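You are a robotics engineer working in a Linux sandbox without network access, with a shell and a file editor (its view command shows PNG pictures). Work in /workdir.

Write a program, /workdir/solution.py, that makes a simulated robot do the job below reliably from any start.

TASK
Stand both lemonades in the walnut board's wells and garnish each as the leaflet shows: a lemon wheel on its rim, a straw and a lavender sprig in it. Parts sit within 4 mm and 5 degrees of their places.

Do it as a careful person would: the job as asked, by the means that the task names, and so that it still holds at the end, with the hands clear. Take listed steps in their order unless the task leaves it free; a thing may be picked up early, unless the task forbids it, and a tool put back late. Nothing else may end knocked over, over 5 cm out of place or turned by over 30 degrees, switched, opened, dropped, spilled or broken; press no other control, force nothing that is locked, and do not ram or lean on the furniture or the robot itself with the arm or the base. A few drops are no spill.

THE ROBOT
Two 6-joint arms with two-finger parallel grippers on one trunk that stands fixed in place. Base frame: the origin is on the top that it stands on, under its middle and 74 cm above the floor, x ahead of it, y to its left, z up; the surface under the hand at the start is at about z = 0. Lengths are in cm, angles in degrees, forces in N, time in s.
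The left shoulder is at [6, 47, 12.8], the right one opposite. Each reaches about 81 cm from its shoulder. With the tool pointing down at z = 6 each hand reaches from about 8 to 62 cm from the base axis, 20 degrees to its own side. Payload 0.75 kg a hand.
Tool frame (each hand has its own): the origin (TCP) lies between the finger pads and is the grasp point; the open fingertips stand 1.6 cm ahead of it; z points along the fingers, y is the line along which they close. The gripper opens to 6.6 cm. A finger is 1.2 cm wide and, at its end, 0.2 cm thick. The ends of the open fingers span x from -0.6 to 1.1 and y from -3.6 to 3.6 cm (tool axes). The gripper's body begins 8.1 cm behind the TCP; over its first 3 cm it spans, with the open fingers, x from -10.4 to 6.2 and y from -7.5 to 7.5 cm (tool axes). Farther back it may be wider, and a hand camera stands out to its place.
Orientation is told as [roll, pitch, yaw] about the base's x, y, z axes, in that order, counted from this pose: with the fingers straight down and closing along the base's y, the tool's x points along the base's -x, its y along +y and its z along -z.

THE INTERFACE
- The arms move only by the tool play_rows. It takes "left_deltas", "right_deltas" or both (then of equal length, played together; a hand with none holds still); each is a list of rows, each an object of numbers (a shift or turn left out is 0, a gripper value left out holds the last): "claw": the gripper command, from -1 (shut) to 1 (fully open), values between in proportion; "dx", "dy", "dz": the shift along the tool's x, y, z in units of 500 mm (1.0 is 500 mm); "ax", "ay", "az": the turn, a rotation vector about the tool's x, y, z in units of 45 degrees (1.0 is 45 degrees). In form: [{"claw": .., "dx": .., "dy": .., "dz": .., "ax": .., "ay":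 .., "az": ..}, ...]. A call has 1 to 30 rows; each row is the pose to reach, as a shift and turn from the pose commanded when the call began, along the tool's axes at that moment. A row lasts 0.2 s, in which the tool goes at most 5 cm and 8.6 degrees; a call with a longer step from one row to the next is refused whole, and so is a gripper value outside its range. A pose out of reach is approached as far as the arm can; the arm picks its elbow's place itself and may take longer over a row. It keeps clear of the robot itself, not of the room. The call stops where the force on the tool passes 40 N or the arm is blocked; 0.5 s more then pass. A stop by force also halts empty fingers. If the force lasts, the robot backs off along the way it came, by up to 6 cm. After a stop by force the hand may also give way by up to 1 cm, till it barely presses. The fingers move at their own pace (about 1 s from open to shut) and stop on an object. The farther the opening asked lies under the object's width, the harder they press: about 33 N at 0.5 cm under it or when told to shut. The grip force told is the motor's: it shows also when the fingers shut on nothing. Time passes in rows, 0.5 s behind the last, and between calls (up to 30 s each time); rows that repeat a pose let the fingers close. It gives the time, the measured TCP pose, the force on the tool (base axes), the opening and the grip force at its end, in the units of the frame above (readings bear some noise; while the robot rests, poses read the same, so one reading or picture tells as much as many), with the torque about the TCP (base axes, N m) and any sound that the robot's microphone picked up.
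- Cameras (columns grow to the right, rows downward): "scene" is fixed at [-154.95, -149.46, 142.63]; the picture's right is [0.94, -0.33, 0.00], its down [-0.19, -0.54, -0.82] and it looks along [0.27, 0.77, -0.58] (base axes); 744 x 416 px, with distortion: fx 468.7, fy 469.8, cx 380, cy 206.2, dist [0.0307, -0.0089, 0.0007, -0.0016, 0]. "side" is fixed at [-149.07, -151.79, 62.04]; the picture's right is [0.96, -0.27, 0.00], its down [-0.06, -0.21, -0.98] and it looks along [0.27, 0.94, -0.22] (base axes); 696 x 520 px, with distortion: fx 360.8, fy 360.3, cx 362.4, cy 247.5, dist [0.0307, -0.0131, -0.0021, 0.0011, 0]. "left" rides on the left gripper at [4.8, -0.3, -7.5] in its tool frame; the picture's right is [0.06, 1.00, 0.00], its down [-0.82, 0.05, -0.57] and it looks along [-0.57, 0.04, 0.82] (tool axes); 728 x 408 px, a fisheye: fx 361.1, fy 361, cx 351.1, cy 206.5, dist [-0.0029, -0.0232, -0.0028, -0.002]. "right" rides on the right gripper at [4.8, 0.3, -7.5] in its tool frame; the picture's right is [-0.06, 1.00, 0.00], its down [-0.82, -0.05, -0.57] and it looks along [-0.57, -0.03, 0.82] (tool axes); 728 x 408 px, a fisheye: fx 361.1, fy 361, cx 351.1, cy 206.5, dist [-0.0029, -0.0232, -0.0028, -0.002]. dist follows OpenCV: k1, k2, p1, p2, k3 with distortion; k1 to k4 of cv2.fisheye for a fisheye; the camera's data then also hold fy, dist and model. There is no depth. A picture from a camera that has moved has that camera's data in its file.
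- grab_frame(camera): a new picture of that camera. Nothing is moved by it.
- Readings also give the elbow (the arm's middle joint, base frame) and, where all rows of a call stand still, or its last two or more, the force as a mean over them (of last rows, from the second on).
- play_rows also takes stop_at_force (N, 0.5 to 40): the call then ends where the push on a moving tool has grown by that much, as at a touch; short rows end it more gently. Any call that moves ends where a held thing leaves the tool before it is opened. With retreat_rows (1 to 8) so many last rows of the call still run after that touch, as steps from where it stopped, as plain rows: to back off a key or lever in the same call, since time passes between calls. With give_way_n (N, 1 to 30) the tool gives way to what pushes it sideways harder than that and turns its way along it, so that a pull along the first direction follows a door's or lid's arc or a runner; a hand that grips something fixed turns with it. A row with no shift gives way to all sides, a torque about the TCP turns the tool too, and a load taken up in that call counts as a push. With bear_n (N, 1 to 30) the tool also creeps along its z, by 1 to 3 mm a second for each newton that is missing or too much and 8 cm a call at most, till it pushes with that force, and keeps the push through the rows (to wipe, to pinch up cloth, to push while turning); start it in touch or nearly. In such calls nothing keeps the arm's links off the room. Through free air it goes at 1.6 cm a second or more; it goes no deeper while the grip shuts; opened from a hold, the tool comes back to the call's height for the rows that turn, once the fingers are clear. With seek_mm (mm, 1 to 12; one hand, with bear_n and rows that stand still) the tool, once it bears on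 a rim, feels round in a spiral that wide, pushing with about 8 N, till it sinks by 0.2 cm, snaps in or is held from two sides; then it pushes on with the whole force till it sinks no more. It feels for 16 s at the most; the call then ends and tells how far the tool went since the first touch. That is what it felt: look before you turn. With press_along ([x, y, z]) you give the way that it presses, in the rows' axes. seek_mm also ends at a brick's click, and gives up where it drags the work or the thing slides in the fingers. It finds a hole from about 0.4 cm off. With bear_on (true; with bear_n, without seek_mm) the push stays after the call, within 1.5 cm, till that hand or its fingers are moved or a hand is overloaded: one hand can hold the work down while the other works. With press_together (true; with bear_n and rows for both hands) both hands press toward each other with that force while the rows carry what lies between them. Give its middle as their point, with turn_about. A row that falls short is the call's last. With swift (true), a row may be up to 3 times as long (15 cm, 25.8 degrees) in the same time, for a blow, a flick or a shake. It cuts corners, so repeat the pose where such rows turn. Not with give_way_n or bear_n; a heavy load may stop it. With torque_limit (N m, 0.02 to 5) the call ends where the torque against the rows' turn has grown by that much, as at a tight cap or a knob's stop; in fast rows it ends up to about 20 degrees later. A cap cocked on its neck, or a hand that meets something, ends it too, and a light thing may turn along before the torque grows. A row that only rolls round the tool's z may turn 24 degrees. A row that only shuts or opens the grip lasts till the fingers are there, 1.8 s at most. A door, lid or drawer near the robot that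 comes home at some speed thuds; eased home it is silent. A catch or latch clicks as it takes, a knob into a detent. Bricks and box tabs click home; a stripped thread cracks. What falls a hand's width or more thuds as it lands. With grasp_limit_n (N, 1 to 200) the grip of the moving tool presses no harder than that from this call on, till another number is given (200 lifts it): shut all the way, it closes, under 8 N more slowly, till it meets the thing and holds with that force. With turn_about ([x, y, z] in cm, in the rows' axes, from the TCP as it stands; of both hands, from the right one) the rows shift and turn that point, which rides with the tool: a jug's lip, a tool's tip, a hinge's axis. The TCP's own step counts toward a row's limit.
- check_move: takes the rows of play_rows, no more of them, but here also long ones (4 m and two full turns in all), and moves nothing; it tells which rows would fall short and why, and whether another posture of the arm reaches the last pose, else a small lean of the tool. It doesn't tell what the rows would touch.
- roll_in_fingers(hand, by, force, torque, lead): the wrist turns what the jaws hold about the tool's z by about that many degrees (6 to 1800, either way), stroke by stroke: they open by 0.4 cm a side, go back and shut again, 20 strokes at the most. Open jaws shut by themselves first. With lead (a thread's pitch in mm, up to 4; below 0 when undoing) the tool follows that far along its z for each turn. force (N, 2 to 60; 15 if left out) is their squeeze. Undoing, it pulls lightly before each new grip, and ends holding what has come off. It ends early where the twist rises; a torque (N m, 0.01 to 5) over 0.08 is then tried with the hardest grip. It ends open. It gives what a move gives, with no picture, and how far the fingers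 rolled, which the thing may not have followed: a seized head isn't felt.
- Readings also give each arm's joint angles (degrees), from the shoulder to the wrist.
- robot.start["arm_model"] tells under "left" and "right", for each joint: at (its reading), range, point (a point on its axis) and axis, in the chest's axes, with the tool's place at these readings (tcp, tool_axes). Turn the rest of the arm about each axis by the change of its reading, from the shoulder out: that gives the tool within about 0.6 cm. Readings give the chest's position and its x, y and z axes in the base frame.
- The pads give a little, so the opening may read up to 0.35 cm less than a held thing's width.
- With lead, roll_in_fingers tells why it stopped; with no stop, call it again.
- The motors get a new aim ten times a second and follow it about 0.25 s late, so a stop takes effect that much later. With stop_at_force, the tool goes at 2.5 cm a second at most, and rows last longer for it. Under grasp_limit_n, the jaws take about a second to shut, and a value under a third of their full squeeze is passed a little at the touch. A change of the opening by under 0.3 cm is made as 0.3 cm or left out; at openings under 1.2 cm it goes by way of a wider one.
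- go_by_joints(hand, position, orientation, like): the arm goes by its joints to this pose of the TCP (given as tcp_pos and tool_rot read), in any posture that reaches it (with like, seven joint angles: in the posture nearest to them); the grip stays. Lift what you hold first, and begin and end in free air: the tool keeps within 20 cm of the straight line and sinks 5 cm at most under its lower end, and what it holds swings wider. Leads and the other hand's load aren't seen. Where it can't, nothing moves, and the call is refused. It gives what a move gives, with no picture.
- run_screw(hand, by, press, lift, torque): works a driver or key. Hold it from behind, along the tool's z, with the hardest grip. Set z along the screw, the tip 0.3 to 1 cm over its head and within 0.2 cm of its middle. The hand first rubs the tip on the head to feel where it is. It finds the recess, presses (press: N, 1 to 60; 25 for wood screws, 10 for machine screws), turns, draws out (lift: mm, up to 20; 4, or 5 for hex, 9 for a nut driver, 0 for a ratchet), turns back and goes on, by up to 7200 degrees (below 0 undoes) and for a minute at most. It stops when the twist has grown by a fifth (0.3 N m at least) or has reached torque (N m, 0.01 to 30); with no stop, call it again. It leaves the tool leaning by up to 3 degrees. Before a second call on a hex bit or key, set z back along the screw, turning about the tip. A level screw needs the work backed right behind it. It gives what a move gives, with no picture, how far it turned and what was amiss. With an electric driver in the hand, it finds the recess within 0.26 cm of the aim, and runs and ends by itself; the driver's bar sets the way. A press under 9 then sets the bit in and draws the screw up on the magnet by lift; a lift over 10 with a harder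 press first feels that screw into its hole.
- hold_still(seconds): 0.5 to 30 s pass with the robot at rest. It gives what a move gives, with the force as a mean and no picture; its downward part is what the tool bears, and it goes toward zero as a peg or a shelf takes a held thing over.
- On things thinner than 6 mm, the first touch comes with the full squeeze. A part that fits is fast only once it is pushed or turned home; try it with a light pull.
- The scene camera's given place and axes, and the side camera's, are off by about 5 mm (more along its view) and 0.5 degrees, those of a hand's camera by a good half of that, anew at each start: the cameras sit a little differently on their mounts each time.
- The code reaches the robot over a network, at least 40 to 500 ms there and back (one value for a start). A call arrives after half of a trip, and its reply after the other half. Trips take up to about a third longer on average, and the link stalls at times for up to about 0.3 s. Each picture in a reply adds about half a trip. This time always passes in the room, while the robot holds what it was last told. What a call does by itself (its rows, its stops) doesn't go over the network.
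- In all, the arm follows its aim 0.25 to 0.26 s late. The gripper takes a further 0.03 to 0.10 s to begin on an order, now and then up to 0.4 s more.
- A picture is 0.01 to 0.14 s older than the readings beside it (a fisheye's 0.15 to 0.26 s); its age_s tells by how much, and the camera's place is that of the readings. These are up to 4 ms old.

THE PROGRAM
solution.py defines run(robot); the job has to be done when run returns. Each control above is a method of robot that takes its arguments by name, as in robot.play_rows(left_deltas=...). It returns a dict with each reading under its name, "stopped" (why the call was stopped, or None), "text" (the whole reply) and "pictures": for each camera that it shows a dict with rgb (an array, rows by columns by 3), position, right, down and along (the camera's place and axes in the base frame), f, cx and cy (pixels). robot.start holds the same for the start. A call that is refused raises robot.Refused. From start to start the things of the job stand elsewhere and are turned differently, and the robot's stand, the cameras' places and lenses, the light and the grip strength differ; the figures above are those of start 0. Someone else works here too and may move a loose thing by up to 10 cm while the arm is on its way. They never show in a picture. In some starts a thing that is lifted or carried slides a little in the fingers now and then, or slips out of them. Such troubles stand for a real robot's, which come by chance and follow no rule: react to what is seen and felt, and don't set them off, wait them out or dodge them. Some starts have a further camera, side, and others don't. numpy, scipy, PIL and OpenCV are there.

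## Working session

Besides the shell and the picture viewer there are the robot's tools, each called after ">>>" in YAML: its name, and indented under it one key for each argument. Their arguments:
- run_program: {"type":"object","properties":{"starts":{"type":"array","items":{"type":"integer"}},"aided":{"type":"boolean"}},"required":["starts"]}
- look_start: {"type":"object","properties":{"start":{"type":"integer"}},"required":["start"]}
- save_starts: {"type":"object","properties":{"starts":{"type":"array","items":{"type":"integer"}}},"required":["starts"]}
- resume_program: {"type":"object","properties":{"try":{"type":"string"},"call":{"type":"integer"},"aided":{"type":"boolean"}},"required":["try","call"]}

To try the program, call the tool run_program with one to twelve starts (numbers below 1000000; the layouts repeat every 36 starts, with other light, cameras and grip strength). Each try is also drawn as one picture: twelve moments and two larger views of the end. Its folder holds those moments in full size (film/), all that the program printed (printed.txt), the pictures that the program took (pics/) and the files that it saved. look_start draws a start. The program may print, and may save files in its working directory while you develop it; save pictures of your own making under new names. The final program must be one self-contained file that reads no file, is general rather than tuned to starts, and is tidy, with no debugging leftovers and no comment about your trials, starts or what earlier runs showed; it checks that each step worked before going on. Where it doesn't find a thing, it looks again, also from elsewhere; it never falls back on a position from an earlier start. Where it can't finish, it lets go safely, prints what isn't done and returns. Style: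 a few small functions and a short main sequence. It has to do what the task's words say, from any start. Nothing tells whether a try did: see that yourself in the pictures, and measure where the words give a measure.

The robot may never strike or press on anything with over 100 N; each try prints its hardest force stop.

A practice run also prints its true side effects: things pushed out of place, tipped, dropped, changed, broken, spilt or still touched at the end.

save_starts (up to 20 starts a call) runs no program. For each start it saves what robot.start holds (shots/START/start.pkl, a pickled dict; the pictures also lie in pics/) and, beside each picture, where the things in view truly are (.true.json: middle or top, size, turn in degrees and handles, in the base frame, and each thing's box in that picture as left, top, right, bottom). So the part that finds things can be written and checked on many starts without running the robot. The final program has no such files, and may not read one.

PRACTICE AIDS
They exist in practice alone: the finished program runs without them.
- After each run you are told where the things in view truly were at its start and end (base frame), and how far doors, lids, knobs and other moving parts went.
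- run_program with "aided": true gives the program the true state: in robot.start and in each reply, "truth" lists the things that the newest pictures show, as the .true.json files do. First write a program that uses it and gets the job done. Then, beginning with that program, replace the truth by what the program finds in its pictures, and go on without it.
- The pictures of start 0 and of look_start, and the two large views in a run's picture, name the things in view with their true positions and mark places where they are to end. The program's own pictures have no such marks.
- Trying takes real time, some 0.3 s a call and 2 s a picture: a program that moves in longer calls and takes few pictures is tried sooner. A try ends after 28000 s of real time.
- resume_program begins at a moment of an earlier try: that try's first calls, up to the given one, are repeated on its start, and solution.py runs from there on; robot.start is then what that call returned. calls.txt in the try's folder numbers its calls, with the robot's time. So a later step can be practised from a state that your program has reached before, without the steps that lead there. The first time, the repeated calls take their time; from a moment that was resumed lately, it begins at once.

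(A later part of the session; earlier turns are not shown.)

```bash
cd /workdir; wc -l src/*.py; cat src/a_geom.py src/b_view.py
```

```text
  171 src/a_geom.py
  171 src/b_view.py
  320 src/c_things.py
  219 src/d_arm.py
  137 src/e_plan.py
  188 src/f_cell.py
  296 src/g_steps.py
   78 src/z_main.py
 1580 total
"""Two garnished lemonades on the walnut board.

Both arms first calibrate themselves on the board with their hand cameras. The left arm then
stands the glasses in the wells, the right arm sets the lemon wheels and the straws, and the left
arm adds the lavender. Every step is aimed by sight and checked afterwards.

Lengths are in cm and angles in degrees. A pose is [x, y, z, yaw, pitch, tilt] of the TCP: the
fingers point down, lean by pitch toward the heading yaw, and by tilt to its left.
"""
from collections import Counter
from copy import copy
from itertools import product
from types import SimpleNamespace

import cv2
import numpy as np
from scipy.ndimage import gaussian_filter, gaussian_filter1d, map_coordinates, maximum_filter1d
from scipy.optimize import least_squares
from scipy.spatial.transform import Rotation

X, Y, Z = np.eye(3)
DOWN = np.diag([-1.0, 1.0, -1.0])
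SIDE = {"left": 1, "right": -1}
UPPER_ARM, FOREARM, HAND, KINK = 30.594, 30.0, 19.97, 11.31
JOINT_LOW = np.array([-170, -100, 16, -165, 22, -168])
JOINT_HIGH = np.array([170, 66, 165, 165, 122, 168])
OPEN = 6.6
FRICTION = np.array([0.17, 0.5, 0.5, 0.15, 0.13, 0.15])  # half of each joint's dead band


class Trouble(Exception):
    """A step cannot be done as planned."""


class Missing(Trouble):
    """A thing is not where it ought to be."""


class Slipped(Trouble):
    """A thing has left an arm's fingers."""

    def __init__(self, arm, thing):
        super().__init__(f"the {thing.NAME} has slipped out of the fingers")
        self.arm, self.thing = arm, thing


# ---------------------------------------------------------------- geometry

def unit(v):
    return v / (np.linalg.norm(v, axis=-1, keepdims=True) + 1e-12)


def dot(a, b):
    return np.sum(a * b, -1)


def turn(vector):
    """Rotation matrices for rotation vectors in degrees."""
    return Rotation.from_rotvec(np.radians(vector)).as_matrix()


def turned_by(R):
    return np.degrees(Rotation.from_matrix(R).as_rotvec())


def about(axis, angle):
    """Rotation matrices for turns about a unit axis."""
    angle, K = np.radians(angle), np.cross(np.eye(3), axis)
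    return np.eye(3) + np.multiply.outer(np.sin(angle), K) + np.multiply.outer(1 - np.cos(angle), K @ K)


def swing(a, b):
    """The least turn from one unit vector to another."""
    return turn(unit(np.cross(a, b)) * angle_between(a, b))


def angle_between(a, b):
    return np.degrees(np.arctan2(np.linalg.norm(np.cross(a, b), axis=-1), dot(a, b)))


def heading(angle):
    return about(Z, angle) @ X


def bearing(v):
    return np.degrees(np.arctan2(v[..., 1], v[..., 0]))


def wrap(angle, middle=0.0, period=360.0):
    return (angle - middle + period / 2) % period - period / 2 + middle


def ring(n):
    return heading(np.arange(n) * 360.0 / n)


def axes_of(pose):
    """The tool's axes at a pose, as columns."""
    return about(Z, pose[..., 3]) @ about(Y, -pose[..., 4]) @ about(X, pose[..., 5]) @ DOWN


def pose_of(hand, p, R):
    yaw, pitch, tilt = Rotation.from_matrix(R @ DOWN).as_euler("ZYX", degrees=True).T
    return np.concatenate([p, np.stack([wrap(yaw, -65 * SIDE[hand]), -pitch, tilt], -1)], -1)


def shifted(poses, by):
    return poses + np.concatenate([by, 0 * by], -1)


def backed(poses, distance):
    """Poses drawn back along the fingers."""
    return shifted(poses, -distance * axes_of(poses)[..., 2])


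def shoulder(hand):
    return np.array([6.0, 47.0 * SIDE[hand], 12.8])


def forward(hand, q):
    """TCP, tool axes, elbow and wrist for joint angles."""
    s, (q1, q2, q3, q4, q5, q6) = SIDE[hand], np.moveaxis(q, -1, 0)
    waist = about(Z, -s * q1)
    elbow = shoulder(hand) + UPPER_ARM * (waist @ about(Y, q2 + KINK))[..., 2]
    fore = waist @ about(Y, q2 + q3)
    wrist = elbow + FOREARM * fore[..., 2]
    R = fore @ about(Z, -s * q4) @ about(Y, q5) @ about(Z, -s * q6)
    return wrist + HAND * R[..., 2], R, elbow, wrist


def inverse(hand, p, R):
    """Joint angles for a TCP and tool axes; out of reach, the elbow comes out past its limit."""
    s, w = SIDE[hand], p - HAND * R[..., 2] - shoulder(hand)
    d = np.linalg.norm(w, axis=-1)
    lean = np.degrees(np.arccos(w[..., 2] / d))
    up, down = (np.degrees(np.arccos(np.clip((a * a + d * d - b * b) / (2 * a * d), -1, 1)))
                for a, b in ((UPPER_ARM, FOREARM), (FOREARM, UPPER_ARM)))
    fore = about(Z, bearing(w)) @ about(Y, lean + down)
    W = np.swapaxes(fore, -1, -2) @ R
    q4 = np.degrees(np.arctan2(W[..., 1, 2], W[..., 0, 2]))
    q5 = np.degrees(np.arccos(np.clip(W[..., 2, 2], -1, 1)))
    q6 = np.degrees(np.arctan2(W[..., 2, 1], -W[..., 2, 0]))
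    return np.stack([-s * bearing(w), lean - up - KINK, up + down + KINK, -s * q4, q5, -s * q6], -1)


class Camera:
    """A fisheye picture and where it was taken from."""

    def __init__(self, picture, p, R):
        self.picture, self.p, self.R = picture, p, R
        self.focal = np.array([picture["f"], picture["fy"]])
        self.middle = np.array([picture["cx"], picture["cy"]])
        self.size = np.array(picture["rgb"].shape[1::-1])

    def stretch(self, angle):
        return np.polyval(np.r_[self.picture["dist"][::-1], 1], np.minimum(angle, 1.25) ** 2)

    def pixels(self, points):
        v = (points - self.p) @ self.R
        angle = np.arctan2(np.hypot(v[..., 0], v[..., 1]), v[..., 2])
        return unit(v[..., :2]) * (angle * self.stretch(angle))[..., None] * self.focal + self.middle

    def rays(self, pixels):
        m = (pixels - self.middle) / self.focal
        angle = radius = np.linalg.norm(m, axis=-1, keepdims=True)
        for _ in range(8):
            angle = radius / self.stretch(angle)
        return np.concatenate([unit(m) * np.sin(angle), np.cos(angle)], -1) @ self.R.T

    def holds(self, pixels, margin=3):
        return np.all((pixels > margin) & (pixels < self.size - 1 - margin), -1)


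# ---------------------------------------------------------------- pictures

# A finger in tool axes, y counted from its pad: the edges that the hand's camera sees, and its hull.
FINGER_EDGES = np.array([[1.71, 2.17, -2.78], [0.86, 0.03, 1.70], [-0.13, -0.01, 1.58], [-2.42, 0.64, -4.70]])
FINGER_HULL = np.vstack([FINGER_EDGES, [[2.3, 2.7, -5.0], [2.15, 2.65, -3.5], [2.15, 0.6, -3.5], [1.8, 3.2, -6.5],
                                        [-2.9, 0.7, -6.2], [-2.0, 3.4, -7.0], [1.5, 0.6, -7.0]]])
# Hues as ranges of log(red / green) and of log(green / blue) in white light.
HUES = {"walnut": (0.12, 0.55, 0.05, 0.5), "lemon": (-0.1, 0.25, 0.55, 3.0), "copper": (0.32, 0.9, 0.3, 1.3),
        "drink": (0.18, 1.0, -1.0, -0.15), "bloom": (-0.05, 0.32, -1.0, -0.15), "leaf": (-0.6, -0.03, 0.08, 0.9)}


def finger_points(points, gap):
    """Points of both fingers at an opening."""
    return ((points + Y * gap / 2) * np.array([[[1, 1, 1]], [[1, -1, 1]]])).reshape(-1, 3)


def sample(image, pixels):
    return map_coordinates(image, [pixels[..., 1], pixels[..., 0]], order=1, mode="nearest")


class View(Camera):
    """A hand camera's picture with its colour maps and the part of it that the fingers leave free."""

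    def __init__(self, picture, tool, mount, gap):
        super().__init__(picture, *mount)
        hidden = np.zeros(self.size[::-1], np.uint8)
        for hull in finger_points(FINGER_HULL, gap).reshape(2, -1, 3):
            pixels = self.pixels(np.linspace(hull[:, None], hull[None], 5).reshape(-1, 3))
            cv2.fillConvexPoly(hidden, cv2.convexHull(pixels.astype(np.int32)), 1)
        self.free = 1 - cv2.dilate(hidden, np.ones((7, 7)))
        self.tool, self.gap, self.p, self.R = tool, gap, tool[0] + tool[1] @ mount[0], tool[1] @ mount[1]
        rgb = picture["rgb"].astype(np.float32) + 6
        grey = (rgb.min(2) > 80) & (rgb.max(2) < np.minimum(255, 1.35 * rgb.min(2)))
        if grey.sum() > 500:
            rgb /= np.median(rgb[grey] / rgb[grey].mean(1, keepdims=True), 0)
        red, green, blue = np.log(cv2.GaussianBlur(rgb, (0, 0), 0.7)).transpose(2, 0, 1)
        self.maps = {"light": np.log(rgb.mean(2)), "blue": rgb[..., 2] / 255, "red": red - green, "yellow": green - blue}

    def at(self, name, pixels):
        if name in self.maps:
            return sample(self.maps[name], pixels)
        red, yellow = self.at("red", pixels), self.at("yellow", pixels)
        if name == "warm":
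            return red + yellow
        limits = HUES[name]
        inside = np.min([red - limits[0], limits[1] - red, yellow - limits[2], limits[3] - yellow], 0)
        return np.clip(0.5 + inside / 0.1, 0, 1)

    def shows(self, pixels):
        return self.holds(pixels) & (sample(self.free, pixels) > 0)

    def moved(self, change):
        """This view with the camera shifted and turned about the TCP."""
        other, D, (p, R) = copy(self), turn(change[3:]), self.tool
        other.tool, other.p, other.R = (p + change[:3], D @ R), p + change[:3] + D @ (self.p - p), D @ self.R
        return other


def probe(view, thing, curve, steps):
    """Look across one curve of a thing's outline.

    Gives, for its points in view: where they are, how their pixels move across the curve with them,
    the curve's normals in the picture, and how much each step along these looks like the edge.
    """
    points, along, outward, response = curve
    points = thing.place(points)
    shown = view.shows(view.pixels(points))
    points, along, outward = points[shown], along[shown] @ thing.R.T, outward[shown] @ thing.R.T
    pixels = view.pixels(points)
    slopes = (view.pixels(points[:, None] + 0.01 * np.eye(3)) - pixels[:, None]) / 0.01
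    normals = unit(np.einsum("ni,nij->nj", along, slopes))[:, ::-1] * [1, -1]
    normals *= np.sign(np.einsum("ni,nij,nj->n", outward, slopes, normals))[:, None]
    slopes = dot(slopes, normals[:, None])

    def spots(offset):
        return pixels[:, None] + (steps + offset)[..., None] * normals[:, None]

    strength = response(lambda name, d=0: view.at(name, spots(d)), np.linalg.norm(slopes, axis=1, keepdims=True))
    return points, slopes, normals, np.maximum(strength, 0) * view.shows(spots(0))


def find_edges(view, thing, reach):
    """Seek a thing's outline in a picture, within reach of where it ought to be.

    Gives the outline's points in view, their slopes, how many pixels outward their edges lie
    (nan where there is none), and the number of each point's curve.
    """
    steps = np.linspace(-1, 1, 49) * max(2.5, reach * view.focal[0] / np.linalg.norm(thing.p - view.p))
    parts = [probe(view, thing, curve, steps) for curve in thing.outline(thing.local(view.p))]
    points, slopes, normals, strength = map(np.concatenate, zip(*parts))
    strength = gaussian_filter1d(strength, max(0.5, 0.4 / (steps[1] - steps[0])), axis=1)
    crests = np.sqrt(np.minimum(strength, 4)) * (strength > 1) * (strength == maximum_filter1d(strength, 3, axis=1))
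    crests[:, [0, -1]] = 0
    shifts = (np.linspace(0, 1, 9)[:, None, None] * ring(32)[:, :2]).reshape(-1, 2)
    index = np.rint((normals @ shifts.T + 1) * 24).astype(int)
    votes = np.take_along_axis(gaussian_filter1d(crests, 2.5, axis=1), index, 1).sum(0) * (1 - 0.3 * dot(shifts, shifts))
    crests *= np.exp(-((np.arange(49) - index[:, [np.argmax(votes)]]) / 14) ** 2)
    gaps = np.where(crests.max(1) > 0.05, steps[np.argmax(crests, 1)], np.nan)
    return points, slopes, gaps, np.repeat(range(len(parts)), [len(part[0]) for part in parts])


def spread(shift, angle):
    """How far something may be off its pose: along x, y and z, then about them."""
    return np.r_[np.broadcast_to(shift, 3), np.broadcast_to(angle, 3)] + 1e-4


FIXED, STRAY = spread(0, 0), spread(0.15, 0.25)  # a view to go by, and one from another posture


def measure(views, things, spreads, reaches=(0.8, 0.4, 0.15, 0.08)):
    """Shift and turn views and things, within their spreads, till the outlines lie on the pictures' edges.

    The result has the moved views and things, their covariance, and for each view and thing how many
    points of the outline are in view (shown) and how many lie on an edge (hits).
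    """
    n, spreads = len(views), np.concatenate(spreads)
    x = np.zeros(len(spreads))
    for reach in reaches:
        moved = [item.moved(change) for item, change in zip([*views, *things], x.reshape(-1, 6))]
        rows, notes = [], []
        for i, j in product(range(n), range(n, len(moved))):
            points, slopes, gaps, curves = find_edges(moved[i], moved[j], reach)
            row = np.zeros((len(points), len(moved), 6))
            for k, centre, sign in ((i, moved[i].tool[0], -1), (j, moved[j].p, 1)):
                row[:, k] = sign * np.c_[slopes, np.radians(np.cross(points - centre, slopes))]
            pair, scale = i * len(things) + j - n, np.linalg.norm(slopes, axis=1)
            rows.append(row.reshape(len(points), len(x)))
            notes.append(np.c_[gaps, np.hypot(0.4, moved[j].FUZZ * scale), 0.2 * reach * scale, 10 * pair + curves])
        gaps, error, slack, curves = np.vstack(notes).T
        found, pairs = ~np.isnan(gaps), (curves // 10).astype(int)
        step, covariance, misses = solve(np.vstack(rows)[found], gaps[found], error[found], slack[found],
                                         curves[found], x, spreads)
        x = x + step
    moved = [item.moved(change) for item, change in zip([*views, *things], x.reshape(-1, 6))]
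    shown, hits = (np.bincount(chosen, minlength=n * len(things)).reshape(n, -1)
                   for chosen in (pairs, pairs[found][np.abs(misses) < 2 * error[found]]))
    return SimpleNamespace(views=moved[:n], things=moved[n:], covariance=covariance, shown=shown, hits=hits)


def quality(fit, thing=0, views=slice(None)):
    """About the share of a thing's outline that a measurement found in some of its views."""
    return fit.hits[views, thing].sum() / (fit.shown[views, thing].sum() + 30)


def solve(slopes, gaps, error, slack, curves, x, spreads):
    """One robust step of measure. Blur and glare may make each curve as a whole seem a little wider or thinner."""
    member = curves[:, None] == np.unique(curves)
    A, prior = np.c_[slopes, member], np.r_[spreads, np.full(member.shape[1], 0.5)] ** -2
    x, misses = np.pad(x, (0, member.shape[1])), np.zeros(len(gaps))
    trust = 1 / (error ** 2 * np.maximum(1, member @ member.sum(0) / 20))
    for _ in range(6):
        weight = trust / (1 + (misses / np.maximum(error, slack)) ** 2) ** 1.5
        covariance = np.linalg.inv(A.T * weight @ A + np.diag(prior))
        step = covariance @ (A.T @ (weight * gaps) - prior * x)
        misses = gaps - A @ step
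    return step[:len(spreads)], covariance[:len(spreads), :len(spreads)], misses


def grid(low, high, step):
    return np.stack(np.meshgrid(*(np.arange(a, b, step) for a, b in zip(low, high)), indexing="ij"), -1)


def peaks(score, cells, count, apart):
    """The best cells of a score, no two of them close together."""
    score, cells, best = score.ravel().copy(), cells.reshape(score.size, -1), []
    while len(best) < count and score.max() > 0:
        best.append(cells[np.argmax(score)])
        score[np.linalg.norm(cells[:, :2] - best[-1][:2], axis=1) < apart] = 0
    return best
```

```bash
cd /workdir; cat src/c_things.py src/d_arm.py
```

```text
# ---------------------------------------------------------------- things
# An outline is a list of curves: points, tangents, outward normals, and a function that tells how much a
# spot looks like that edge (1 and more: enough). It gets at(map, pixels outward) and the pixels to a cm.

def rise(at, name, offset=0.0):
    """How much a map grows outward."""
    return at(name, offset + 0.8) - at(name, offset - 0.8)


def trough(at, name, half):
    """How much lower a map is in a stripe of some half width than on both sides of it."""
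    return np.minimum(rise(at, name, half), -rise(at, name, -half))


def prism(eye, rim, normals, up, low, high, count=5):
    """The outline of a prism as an eye sees it."""
    facing, parts = dot(eye - rim, normals) > 0, []
    for height, out in ((low, -up), (high, up)):
        edge = facing != (dot(eye - height * up, out) > 0)
        parts.append((rim[edge] + height * up, np.cross(up, normals[edge]), np.where(facing[:, None], out, normals)[edge]))
    for i in np.flatnonzero(facing != np.roll(facing, 1)):
        parts.append(line(rim[i] + low * up, rim[i] + high * up, normals[i], count))
    return joined(parts)


def line(a, b, outward, count):
    return np.linspace(a, b, count + 2)[1:-1], np.tile(b - a, (count, 1)), np.tile(outward, (count, 1))


def joined(parts):
    return tuple(map(np.concatenate, zip(*parts)))


def column(low, high, radius, step):
    """Balls [x, y, z, radius] along the z axis."""
    heights = np.linspace(low + radius, high - radius, int(np.ceil((high - low - 2 * radius) / step)) + 1)
    return np.c_[np.outer(heights, Z), np.full(len(heights), radius)]


class Thing:
    """A thing at a pose. Its p is the point by which it is gripped, GRIP above the origin of its shape.

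    To find it: its HUE shows over the heights CORE, with RADIUS; at the start p is REST high, it is turned
    like one of TURNS and known to within SPREAD. A picture of it should show its MARKS. BALLS fill it.
    To take it: the HAND leans by one of PITCHES, comes from one of SPINS, squeezes with FORCE to one of the
    GAPS and lifts it by LIFT. To set it: SEAT is the place of its origin (outward, back, up) from the middle
    of a glass's foot; it halts at STAGES off that place, is let go DROP above it, and has to end within LEEWAY.
    """
    GRIP, FUZZ, TURNS, SPINS, LOOSE = 0.0, 0.025, [np.eye(3)], np.arange(0, 360, 6), spread(0.6, 3)

    def __init__(self, p, R):
        self.p, self.R = p, R

    def place(self, points):
        return self.p + (points - self.GRIP * Z) @ self.R.T

    def local(self, points):
        return (points - self.p) @ self.R + self.GRIP * Z

    def moved(self, change):
        return type(self)(self.p + change[:3], turn(change[3:]) @ self.R)

    def carried(self, p, R):
        return type(self)(p + R @ self.p, R @ self.R)

    def seen_from(self, p, R):
        return type(self)(R.T @ (self.p - p), R.T @ self.R)

    def balls(self):
        return self.place(self.BALLS[:, :3]), self.BALLS[:, 3]

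    def marks(self):
        return self.MARKS

    def stand(self):
        """What it stands in at the start, as [x, y, radius, bottom, top]."""
        return np.r_[self.p[:2], 0, 0, 0]

    def slumped(self, glass):
        """Other poses in which it may come to rest at a glass."""
        return []


class Fingers(Thing):
    """The open fingers, in tool axes."""

    def outline(self, eye):
        edges = zip(FINGER_EDGES, FINGER_EDGES[1:], (X, -Y, -Y), (14, 6, 16))
        curve = map(finger_points, joined(line(*edge) for edge in edges), (OPEN, 0, 0))
        return [(*curve, lambda at, cm: 18 * rise(at, "blue") * (at("blue", -4) < 0.35))]


class Board(Thing):
    """The board, with its x toward the left well."""
    HALF, CORNER, TOP, FLOOR, WELLS, WELL_RADIUS = np.array([12.5, 6.0]), 2.58, 1.7, 0.8, np.outer([6, -6], X), 2.73
    BALLS = np.array([[x, y, -1.3, 3.0] for x in np.linspace(-9.8, 9.8, 6) for y in (-3.3, 0, 3.3)])
    MARKS = np.array([[x, y, 1.7] for x in (-12, 0, 12) for y in (-5.5, 5.5)])

    def rim(self, count):
        points = ring(count)[:, :2] * self.HALF
        points /= np.abs(points / self.HALF).max(1, keepdims=True)
        core = np.clip(points, self.CORNER - self.HALF, self.HALF - self.CORNER)
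        normals = np.c_[unit(points - core), np.zeros(count)]
        return np.c_[core, np.zeros(count)] + self.CORNER * normals, normals

    def outline(self, eye):
        def edge(at, cm):
            wood = np.maximum(at("warm", -2.5), at("warm", -4.5)) - at("warm", 3) > 0.1
            return 22 * rise(at, "blue") * wood * (at("blue", 3) > 0.25)

        def well_edge(at, cm):
            return 11 * rise(at, "light") * (at("red", 2.5) > 0.1) * (at("red", -4) > 0.1) * (at("yellow", -4) > 0)

        curves = [(*prism(eye, *self.rim(140), Z, 0, self.TOP, 1), edge)]
        for well in self.WELLS:
            far = ring(40)[dot(ring(40), unit(well - eye)) > 0.15]
            curves.append((well + self.TOP * Z + self.WELL_RADIUS * far, np.cross(Z, far), far, well_edge))
        return curves


class Glass(Thing):
    NAME, HUE, CORE, RADIUS, REST = "glass", "drink", (6, 11), 2.0, 11.5
    GRIP, HEIGHT, LEVEL, RIM = 11.5, 15.0, 11.15, 2.8
    BALLS, SPREAD = column(0, 15, 2.9, 2), spread((1, 1, 0.3), 0.2)
    MARKS = np.vstack([np.outer([0.5, 7], Z), 2.8 * ring(4) + 15 * Z])
    HAND, PITCHES, FORCE, GAPS, LIFT = "left", (30, 22, 38, 46), 30, (5.1, 6.0), 3.0
    SEAT, STAGES, DROP, LEEWAY = (0, 0, 0), np.outer([3.2, 1.2, 0.35], Z), -0.1, (0.6, 0.6, 0.5)

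    def outline(self, eye):
        def rim(at, cm):
            outer, inner = (side * rise(at, "light", side * np.maximum(0.8, 0.09 * cm)) for side in (1, -1))
            return 9 * np.minimum(np.abs(outer), np.abs(inner)) * (outer * inner > 0)

        def wall(at, cm):
            beyond = np.max([np.hypot(6 * rise(at, "light", d), 16 * rise(at, "yellow", d)) for d in (2.5, 4)], 0)
            step = 16 * np.maximum(rise(at, "yellow"), 0) + 6 * np.abs(rise(at, "light"))
            return step * (at("yellow", 2.5) > -0.05) - 0.7 * beyond

        points, along, outward = prism(eye, 2.6 * ring(36), ring(36), Z, 0, self.LEVEL, 14)
        points[:, :2] *= np.interp(points[:, 2:], [0, 10.5, self.LEVEL], [2.47, 2.7, 2.5]) / 2.6
        return [(self.HEIGHT * Z + self.RIM * ring(60), np.cross(Z, ring(60)), ring(60), rim), (points, along, outward, wall)]


class Wheel(Thing):
    """A lemon wheel about its middle, with y across its faces and the slit downward."""
    NAME, HUE, CORE, RADIUS, REST = "lemon wheel", "lemon", (0.6, 2.2), 0.8, 4.9
    GRIP, TURNS, SPINS, LOOSE = 1.7, about(Z, np.array([-60, 0, 60])), np.array([0, 180]), spread(0.6, 0.8)
    BALLS = np.array([[2 * np.cos(a), 0, 2 * np.sin(a), 0.5] for a in np.radians(np.arange(0, 360, 20))])
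    SPREAD, MARKS = spread((1, 1, 0.3), (0.5, 0.5, 20)), np.array([[2.4, 0, 0], [-2.4, 0, 0], [0, 0, -2], [0, 0, 0]])
    HAND, PITCHES, FORCE, GAPS, LIFT = "right", (35, 28, 42, 20, 50, 10, 58, 0), 5, (0.35, 0.9), 4.5
    SEAT, STAGES, DROP, LEEWAY = (2.8, 0, 14.6), np.outer([5, 3.3, 0.5], Z), -0.05, (0.45, 0.36, 0.5)

    def stand(self):
        return np.r_[(self.p + 3.3 * self.R[:, 0] * np.sign(self.R[0, 0]))[:2], 4.8, 0, 3.6]

    def outline(self, eye):
        def edge(at, cm):
            return -7 * rise(at, "yellow") * (at("yellow", -2) > 0.4) * (at("red", -2) < 0.35)

        normals = ring(60)[:, [0, 2, 1]]
        curve = prism(eye, 2.5 * normals, normals, Y, -0.35, 0.35)
        curves = [(*(part[(np.abs(curve[0][:, 0]) > 0.6) | (curve[0][:, 2] > 0)] for part in curve), edge)]
        if abs(unit(eye)[1]) > 0.5:
            face = 0.35 * np.sign(eye[1]) * Y
            curves.append((*joined(line(face + [0.2 * s, 0, -1.9], face + [0.2 * s, 0, 0.2], -s * X, 7) for s in (1, -1)), edge))
        return curves


class Stick(Thing):
    """A thing that stays on its foot only if it is let go in the right direction, to within LEAN."""
    PITCHES = 55, 48, 62, 40
    STAGES = np.array([(-5.4, 0, 4), (-5.4, 0, 0.6), (-5.4, 0, 15.5), (0, -0.5, 15.5), (0, -0.5, 1.7)])

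    def sunk(self):
        """How much of its length is hidden in the drink, or in what it stands in."""
        foot = self.place(0 * Z)[2]
        return np.clip(((12.2 if foot > 1.4 else 7) - foot) / self.R[2, 2], 0, 12)

    def marks(self):
        return self.MARKS[self.MARKS[:, 2] >= self.sunk()]

    def slumped(self, glass):
        foot = self.place(0 * Z)
        axes = unit(glass.place(2.3 * ring(12) + glass.HEIGHT * Z) - foot)
        return [type(self)(foot + self.GRIP * axis, swing(self.R[:, 2], axis) @ self.R) for axis in axes]


class Straw(Stick):
    NAME, HUE, CORE, RADIUS, REST = "straw", "copper", (7, 19.5), 0.3, 18.9
    GRIP, LENGTH, LEAN = 18.3, 20.0, 0.4
    BALLS, SPREAD, MARKS = column(0, 20, 0.45, 1), spread((1, 1, 0.3), 0.7), np.outer([0, 4, 8, 11, 14, 17], Z)
    HAND, FORCE, GAPS, LIFT = "right", 12, (0.45, 1.0), 6.5
    SEAT, DROP, LEEWAY = (-0.6, 0.66, 1.2), 0.45, (0.38, 0.38, 1.5)

    def bare(self):
        return BareStraw(self.p, self.R)

    def stand(self):
        return np.r_[self.p[:2], 4, 0, 5]

    def outline(self, eye):
        def edge(at, cm):
            return -8 * rise(at, "warm") * (at("red", -np.maximum(1.5, 0.15 * cm)) > 0.22)

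        return [(*prism(eye, 0.4 * ring(16), ring(16), Z, self.sunk(), self.LENGTH, 40), edge)]


class Sprig(Stick):
    """Its stem is too thin to stand on, so its head is leant on the straw's top, their axes TOUCH apart."""
    NAME, HUE, CORE, RADIUS, REST = "lavender sprig", "bloom", (20.3, 21.9), 0.4, 20.5
    GRIP, LENGTH, LEAN, TOUCH, FUZZ = 21.6, 23.0, 0.2, 1.12, 0.08
    TURNS = about(Z, np.arange(0, 360, 60)) @ about(Y, 23)
    BALLS, SPREAD = np.vstack([column(0, 17.7, 0.3, 1), column(17.7, 23, 0.6, 1)]), spread((1, 1, 0.3), (3, 3, 25))
    MARKS = np.outer([0, 2, 7, 11, 15, 17, 19], Z)
    HAND, FORCE, GAPS, LIFT = "left", 3, (0.7, 1.4), 9.5
    SEAT, DROP, LEEWAY = (-0.6, -0.95, 1.25), 0.3, (0.55, 0.55, 1.5)

    def bare(self):
        return BareStem(self.p, self.R)

    def stand(self):
        return np.r_[self.place(4.9 * Z)[:2], 2.8, 0, 7]

    def outline(self, eye):
        def head(at, cm):
            inside = np.mean([at("yellow", d * cm) for d in (-0.4, -0.2, 0, 0.2, 0.4)], 0)
            return 9 * (np.minimum(at("yellow", -0.75 * cm), at("yellow", 0.75 * cm)) - inside) * (inside < -0.08)

        def stem(at, cm):
            core = np.mean([at("leaf", d * cm) for d in (-0.24, -0.12, -0.06, 0, 0, 0.06, 0.12, 0.24)], 0)
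            return 5 * core * (1 - np.minimum(at("leaf", -1.2 * cm), at("leaf", 1.2 * cm))) * (
                1 + np.clip(trough(at, "light", np.maximum(0.8, 0.12 * cm)), 0, 0.3))

        def end(at, cm):
            return 7 * (at("yellow", 0.25 * cm) - at("yellow", -0.25 * cm)) * (at("yellow", -0.25 * cm) < -0.1)

        side = unit(np.cross(Z, eye))
        ends = joined(line(z * Z - 0.3 * side, z * Z + 0.3 * side, s * Z, 3) for z, s in ((17.6, -1), (22.7, 1)))
        return [(*line(17.8 * Z, 22.6 * Z, side, 20), head), (*line(self.sunk() * Z, 17.6 * Z, side, 44), stem), (*ends, end)]


class BareStraw(Straw):
    """A straw that shows from end to end."""

    def sunk(self):
        return 0


class BareStem(Sprig):
    """A sprig's stem that shows from end to end, with the board behind its foot."""
    FUZZ = 0.01

    def sunk(self):
        return 0

    def outline(self, eye):
        def stem(at, cm):
            half = np.maximum(0.8, 0.1 * cm)
            dark, green = np.maximum([trough(at, "light", half), trough(at, "red", half + 0.5)], 0)
            return 10 * dark * (at("red") < 0) + 40 * green

        def foot(at, cm):
            inside, outside = ([at("red", side * d) for d in (3, 5, 8)] for side in (-1, 1))
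            return 20 * rise(at, "red") * (np.min(outside, 0) > np.max(inside, 0) + 0.05)

        side = unit(np.cross(Z, eye))
        return [(*line(0.2 * Z, 17.5 * Z, side, 100), stem), (*line(-0.07 * (Z + side), -0.07 * (Z - side), -Z, 3), foot)]


KINDS = Glass, Wheel, Straw, Sprig


def varied(views, point, count):
    """Some of the views, near to a point and from directions that differ."""
    sights = np.array([view.p - point for view in views]).reshape(-1, 3)
    apart, chosen = np.ones(len(views)), []
    for _ in range(min(count, len(views))):
        chosen.append(np.argmax(apart / np.linalg.norm(sights, axis=1)))
        apart = np.minimum(apart, np.linalg.norm(unit(sights) - unit(sights[chosen[-1]]), axis=1))
    return [views[i] for i in chosen]


def spot(kind, views, low, high):
    """Things of a kind that stand between two corners, the surest first: where the views agree on their hue."""
    cells = grid(low, high, 0.4)
    heights = kind.REST - kind.GRIP + np.linspace(*kind.CORE, 5)
    points = np.dstack([cells, np.zeros(cells.shape[:2])])[:, :, None] + np.outer(heights, Z)
    votes = count = 0
    for view in views:
        pixels = view.pixels(points)
        shown = view.shows(pixels)
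        votes, count = votes + np.mean(view.at(kind.HUE, pixels) * shown, -1), count + shown.mean(-1)
    score = gaussian_filter(np.maximum(votes / (count + 0.8) - 0.3, 0), kind.RADIUS / 0.8) - 0.02
    fits = []
    for cell in peaks(score, cells, 6, 4):
        p = np.r_[cell, kind.REST]
        near = varied([view for view in views if view.shows(view.pixels(p[None]))[0]], p, 6)
        if len(near) > 1:
            spreads = [STRAY] * len(near) + [kind.SPREAD]
            tries = [measure(near, [kind(p, R)], spreads, (1.5, 0.8, 0.4)) for R in kind.TURNS]
            fits.append(measure(near, max(tries, key=lambda fit: fit.hits.sum()).things, spreads))
    return sorted(fits, key=quality, reverse=True)


def spot_board(view, count=3):
    """Likely poses of the board: a walnut patch of its shape on bright ground."""
    cells = grid((-10, -45), (50, 45), 0.5)
    pixels = view.pixels(np.dstack([cells, np.full(cells.shape[:2], 1.2)]))
    wood, shown = view.at("walnut", pixels), view.shows(pixels)
    bright = (view.at("blue", pixels) > 0.4) * (view.at("red", pixels) < 0.1)
    scores, turns = [], about(Z, np.arange(0, 180, 6))
    for R in turns:
        local = np.abs(grid((-17, -17), (17.1, 17.1), 0.5) @ R[:2, :2])
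        inner, outer = (np.all(local < Board.HALF + margin, -1) * 1.0 for margin in (0, 3))
        scores.append(sum(cv2.filter2D(image * shown, -1, kernel, borderType=cv2.BORDER_CONSTANT) for image, kernel in
                          ((wood - 0.3 - 0.5 * bright, inner), (0.3 * bright - wood, outer - inner))))
    places = np.dstack([cells, np.argmax(scores, 0)])
    return [Board(np.r_[x, y, 0], turns[int(i)]) for x, y, i in peaks(np.max(scores, 0), places, count, 5)]


# ---------------------------------------------------------------- arms

# The hand as balls [x, y, z, radius] in tool axes; the fingers' y is counted from the pad.
FINGER_BALLS = np.array([[0.3, 0.1, 1.1, 0.55], [0.3, 0.4, 0.1, 0.75], [0.2, 0.9, -1.2, 1.0], [0.8, 1.4, -2.7, 1.2],
                         [-0.9, 1.4, -2.7, 1.2], [1.0, 1.6, -4.6, 1.4], [-1.5, 1.6, -4.6, 1.4], [0.6, 2.0, -6.8, 1.8],
                         [-1.5, 2.0, -6.8, 1.8]])
BODY_BALLS = np.array([[-0.4, y, -10.6, 3.0] for y in (-5.2, -1.8, 1.8, 5.2)] + [
    [5.0, 0, -8.3, 1.6], [-8.0, 0, -10.6, 3.0], [-4.5, 0, -11.5, 2.6], [0, 0, -14.5, 4.0], [0, 0, -20, 3.6]])
# Prior spreads of an arm's calibration: six joint offsets, a shift, and a turn of the camera.
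CALIBRATION_SPREAD = np.array([1.5, 1.2, 1.2, 3.5, 1.8, 3.5, 0.35, 0.35, 0.25, 0.2, 0.2, 0.2])


class Arm:
    """One arm: where it truly is, what its camera sees, and how to move it against its joints' friction."""

    def __init__(self, robot, hand):
        self.robot, self.hand = robot, hand
        self.calibration, self.slack = np.zeros(12), np.zeros(6)
        self.held = None  # in tool axes
        self.origin = None  # the poses after and before lifting it
        self.read(robot.start)
        p, R = forward(hand, self.q)[:2]
        self.picture = robot.start["pictures"][hand]
        eye, axes = self.given_eye(self.picture)
        self.given_mount = self.mount = R.T @ (eye - p), R.T @ axes

    @staticmethod
    def given_eye(picture):
        axes = np.array([picture["right"], picture["down"], picture["along"]], float).T
        return np.array(picture["position"], float), Rotation.from_matrix(axes).as_matrix()

    def call(self, control, **arguments):
        try:
            return getattr(self.robot, control)(**arguments)
        except self.robot.Refused as refusal:
            raise Trouble(f"the {self.hand} arm refuses: {refusal}") from refusal

    def read(self, reply):
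        R = Rotation.from_euler("xyz", reply[self.hand + "_tool_rot"], degrees=True).as_matrix() @ DOWN
        self.q = inverse(self.hand, np.array(reply[self.hand + "_tcp_pos"], float), R)
        self.gap, self.reply = reply[self.hand + "_finger_gap"], reply

    def true_tool(self, q, calibration=None):
        calibration = self.calibration if calibration is None else calibration
        p, R = forward(self.hand, q + calibration[:6])[:2]
        return p + calibration[6:9], R

    def true_mount(self, calibration=None):
        D = turn((self.calibration if calibration is None else calibration)[9:])
        return 1.6 * Z + D @ (self.mount[0] - 1.6 * Z), D @ self.mount[1]

    @property
    def tool(self):
        return self.true_tool(self.q)

    @property
    def pose(self):
        return pose_of(self.hand, *self.tool)

    @property
    def homeward(self):
        return unit((shoulder(self.hand) - self.tool[0]) * [1, 1, 0])

    @property
    def upright_pitch(self):
        """The pitch at which the held thing is upright."""
        return np.degrees(np.arctan2(-self.held.R[0, 2], -self.held.R[2, 2]))

    def joints(self, poses):
        """The readings at which the tool truly has these poses."""
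        return inverse(self.hand, poses[..., :3] - self.calibration[6:9], axes_of(poses)) - self.calibration[:6]

    def view_of(self, picture, gap):
        eye, axes = self.given_eye(picture)
        R = axes @ self.given_mount[1].T
        q = inverse(self.hand, eye - R @ self.given_mount[0], R)
        view = View(picture, self.true_tool(q), self.true_mount(), gap)
        view.q = q
        return view

    def look(self):
        self.read(self.call("hold_still", seconds=0.5))
        self.check_hold()
        return self.view_of(self.call("grab_frame", camera=self.hand)["pictures"][self.hand], self.gap)

    def check_hold(self):
        if self.held and (self.gap < self.held.GAPS[0] or "left the tool" in (self.reply["stopped"] or "")):
            thing, self.held = self.held.carried(*self.tool), None
            raise Slipped(self, thing)

    def balls(self, poses, empty=False):
        """Centres and radii of balls that fill the arm, the hand and its load (or the open hand) at some poses."""
        load, sizes = self.held.balls() if self.held and not empty else (np.zeros((0, 3)), [])
        local = np.vstack([finger_points(FINGER_BALLS[:, :3], OPEN if empty else self.gap), BODY_BALLS[:, :3], load])
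        hand = poses[..., None, :3] + local @ np.swapaxes(axes_of(poses), -1, -2)
        elbow, wrist = forward(self.hand, self.joints(poses))[2:]
        links = [shoulder(self.hand) + t * (elbow - shoulder(self.hand)) for t in (0.8, 1)]
        links += [elbow + t * (wrist - elbow) for t in (0.2, 0.4, 0.6, 0.8)]
        radii = np.r_[np.tile(FINGER_BALLS[:, 3], 2), BODY_BALLS[:, 3], sizes, [3.2] * 6]
        return np.concatenate([hand, np.stack(links, -2)], -2), radii

    def rows(self, joints):
        """The rows that lead from the first of some joint angles through the others."""
        p, R = forward(self.hand, joints)[:2]
        rows = np.c_[(p[1:] - p[0]) @ R[0] / 50, turned_by(R[0].T @ R[1:]) / 45]
        return {self.hand + "_deltas": [dict(zip(("dx", "dy", "dz", "ax", "ay", "az"), row)) for row in rows.tolist()]}

    def can_follow(self, corners):
        """Whether the robot keeps clear of itself on a way."""
        poses = polyline([self.pose, *corners], 1, 2)
        poses = poses[np.unique(np.linspace(0, len(poses) - 1, 31).astype(int))]
        return "meet the robot" not in self.call("check_move", **self.rows(self.joints(poses)))["text"]

    def play(self, poses):
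        """Play rows through some poses. Each joint is led by its friction's dead band, and eased at the end."""
        slack, last, aims = self.slack, self.q, [self.q + FRICTION * self.slack]
        for q in self.joints(poses):
            slack, last = np.clip(slack + (q - last) / 0.05, -1, 1), q
            aims.append(q + FRICTION * slack)
        aims = np.array(aims + [aims[-1], last])
        elbow, wrist = forward(self.hand, aims)[2:]
        aims[:, 1] -= 0.02 * np.linalg.norm((wrist - shoulder(self.hand))[:, :2], axis=1)
        aims[:, 2] -= 0.017 * np.linalg.norm((wrist - elbow)[:, :2], axis=1)
        self.read(self.call("play_rows", **self.rows(aims)))
        self.slack = np.clip(0.4 * (last - self.q) / FRICTION, -1, 1)
        self.check_hold()
        if self.reply["stopped"]:
            raise Trouble(f"the {self.hand} arm was stopped: {self.reply['stopped']}")
        if np.linalg.norm(self.tool[0] - poses[-1, :3]) > (0.5 if "out of reach" in self.reply["text"] else 1.8):
            raise Trouble(f"the {self.hand} arm falls short of its aim")

    def move(self, *corners, step=2.5):
        """Go straight from corner to corner."""
        poses = polyline([self.pose, *corners], step, 2 * step)[1:]
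        for part in np.array_split(poses, int(np.ceil(len(poses) / 27))):
            self.play(part)

    def settle(self, goal, within=0.1, lean=0.5, tries=6, step=1.0, run_up=()):
        """Move to a pose and correct, by way of a run-up, till the readings agree with it. Tells if they do."""
        for again in range(tries):
            self.move(*run_up[:again], goal, step=step)
            p, R = self.tool
            miss = turned_by(R @ axes_of(goal).T)
            if np.all(np.abs(p - goal[:3]) < within) and np.hypot(*miss[:2]) < lean and abs(miss[2]) < 0.8:
                return True
        return False

    def grip(self, gap, force=None):
        limit = {"grasp_limit_n": force} if force else {}
        rows = [{"claw": float(np.clip(2 * gap / OPEN - 1, -1, 1))}] * 4
        self.read(self.call("play_rows", **{self.hand + "_deltas": rows}, **limit))


def polyline(corners, step, turn_step):
    """Poses along straight lines between corners, evenly spaced."""
    poses = [corners[0]]
    for a, b in zip(corners, corners[1:]):
        n = max(np.linalg.norm((b - a)[:3]) / step, turning(a, b) / turn_step, 1)
        poses += list(np.linspace(a, b, int(np.ceil(n)) + 1)[1:])
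    return np.array(poses)


def turning(a, b):
    """An upper bound on the angle through which the tool turns from pose a to pose b."""
    yaw, pitch, tilt = np.moveaxis(np.abs(b - a)[..., 3:], -1, 0)
    lean = np.sin(np.radians(np.maximum(np.abs(a[..., 4]), np.abs(b[..., 4]))))
    return np.sqrt(yaw ** 2 + pitch ** 2 + tilt ** 2 + 2 * yaw * tilt * lean)


def fit_mount(arm, views):
    """Find where the camera sits on the hand, from the open fingers' edges in the mean of some pictures."""
    picture = dict(views[0].picture, rgb=np.mean([view.picture["rgb"] for view in views], 0))
    view = View(picture, (np.zeros(3), np.eye(3)), arm.given_mount, OPEN)
    view.free[:] = 1
    fit = measure([view], [Fingers(np.zeros(3), np.eye(3))], [spread(0.25, 0.3), FIXED], (0.6, 0.3, 0.15, 0.07, 0.04))
    if fit.hits.sum() > 0.6 * fit.shown.sum():
        arm.mount = fit.views[0].p, fit.views[0].R


def sight_board(view, guesses):
    """Measure a view's camera against the board; None if the board is near none of the guesses.

    Gives the guess, and a function that tells how badly a camera pose and a board go with the picture.
    """
    fits = [measure([view], [guess], [spread(2, 3), FIXED], (2, 1.2, 0.6, 0.3, 0.2)) for guess in guesses]
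    fit = max(fits, key=lambda fit: fit.hits.sum() ** 2 / (fit.shown.sum() + 1), default=None)
    if not fit or fit.hits.sum() < max(70, 0.6 * fit.shown.sum()):
        return None
    seen, guess = fit.views[0], fit.things[0]
    eye, axes, lever = seen.p, seen.R, seen.tool[0] - seen.p
    whiten = np.linalg.inv(np.linalg.cholesky(fit.covariance[:6, :6] + np.diag(spread(0.1, 0.2) ** 2)))

    def misfit(p, R, board):
        D = guess.R @ board.R.T @ R @ axes.T
        return whiten @ np.r_[guess.place(board.local(p)) - eye + D @ lever - lever, turned_by(D)]

    return guess, misfit


def calibrate(arms, sightings, board):
    """Fit both arms' calibrations and the board's pose to all sightings (arm, readings, misfit) of the board."""
    def board_at(x):
        return board.moved(np.r_[x[:2], 0, 0, 0, x[2]])

    def misfits(x):
        rows = [x[3:] / np.tile(CALIBRATION_SPREAD, len(arms))]
        for arm, q, misfit in sightings:
            calibration = x[3:].reshape(-1, 12)[arms.index(arm)]
            (p, R), (eye, axes) = arm.true_tool(q, calibration), arm.true_mount(calibration)
            row = misfit(p + R @ eye, R @ axes, board_at(x))
            rows.append(row / (1 + row @ row / 40) ** 0.25)
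        return np.concatenate(rows)

    x = least_squares(misfits, np.concatenate([np.zeros(3)] + [arm.calibration for arm in arms]), max_nfev=12).x
    for arm, calibration in zip(arms, x[3:].reshape(-1, 12)):
        arm.calibration = calibration
    return board_at(x)
```

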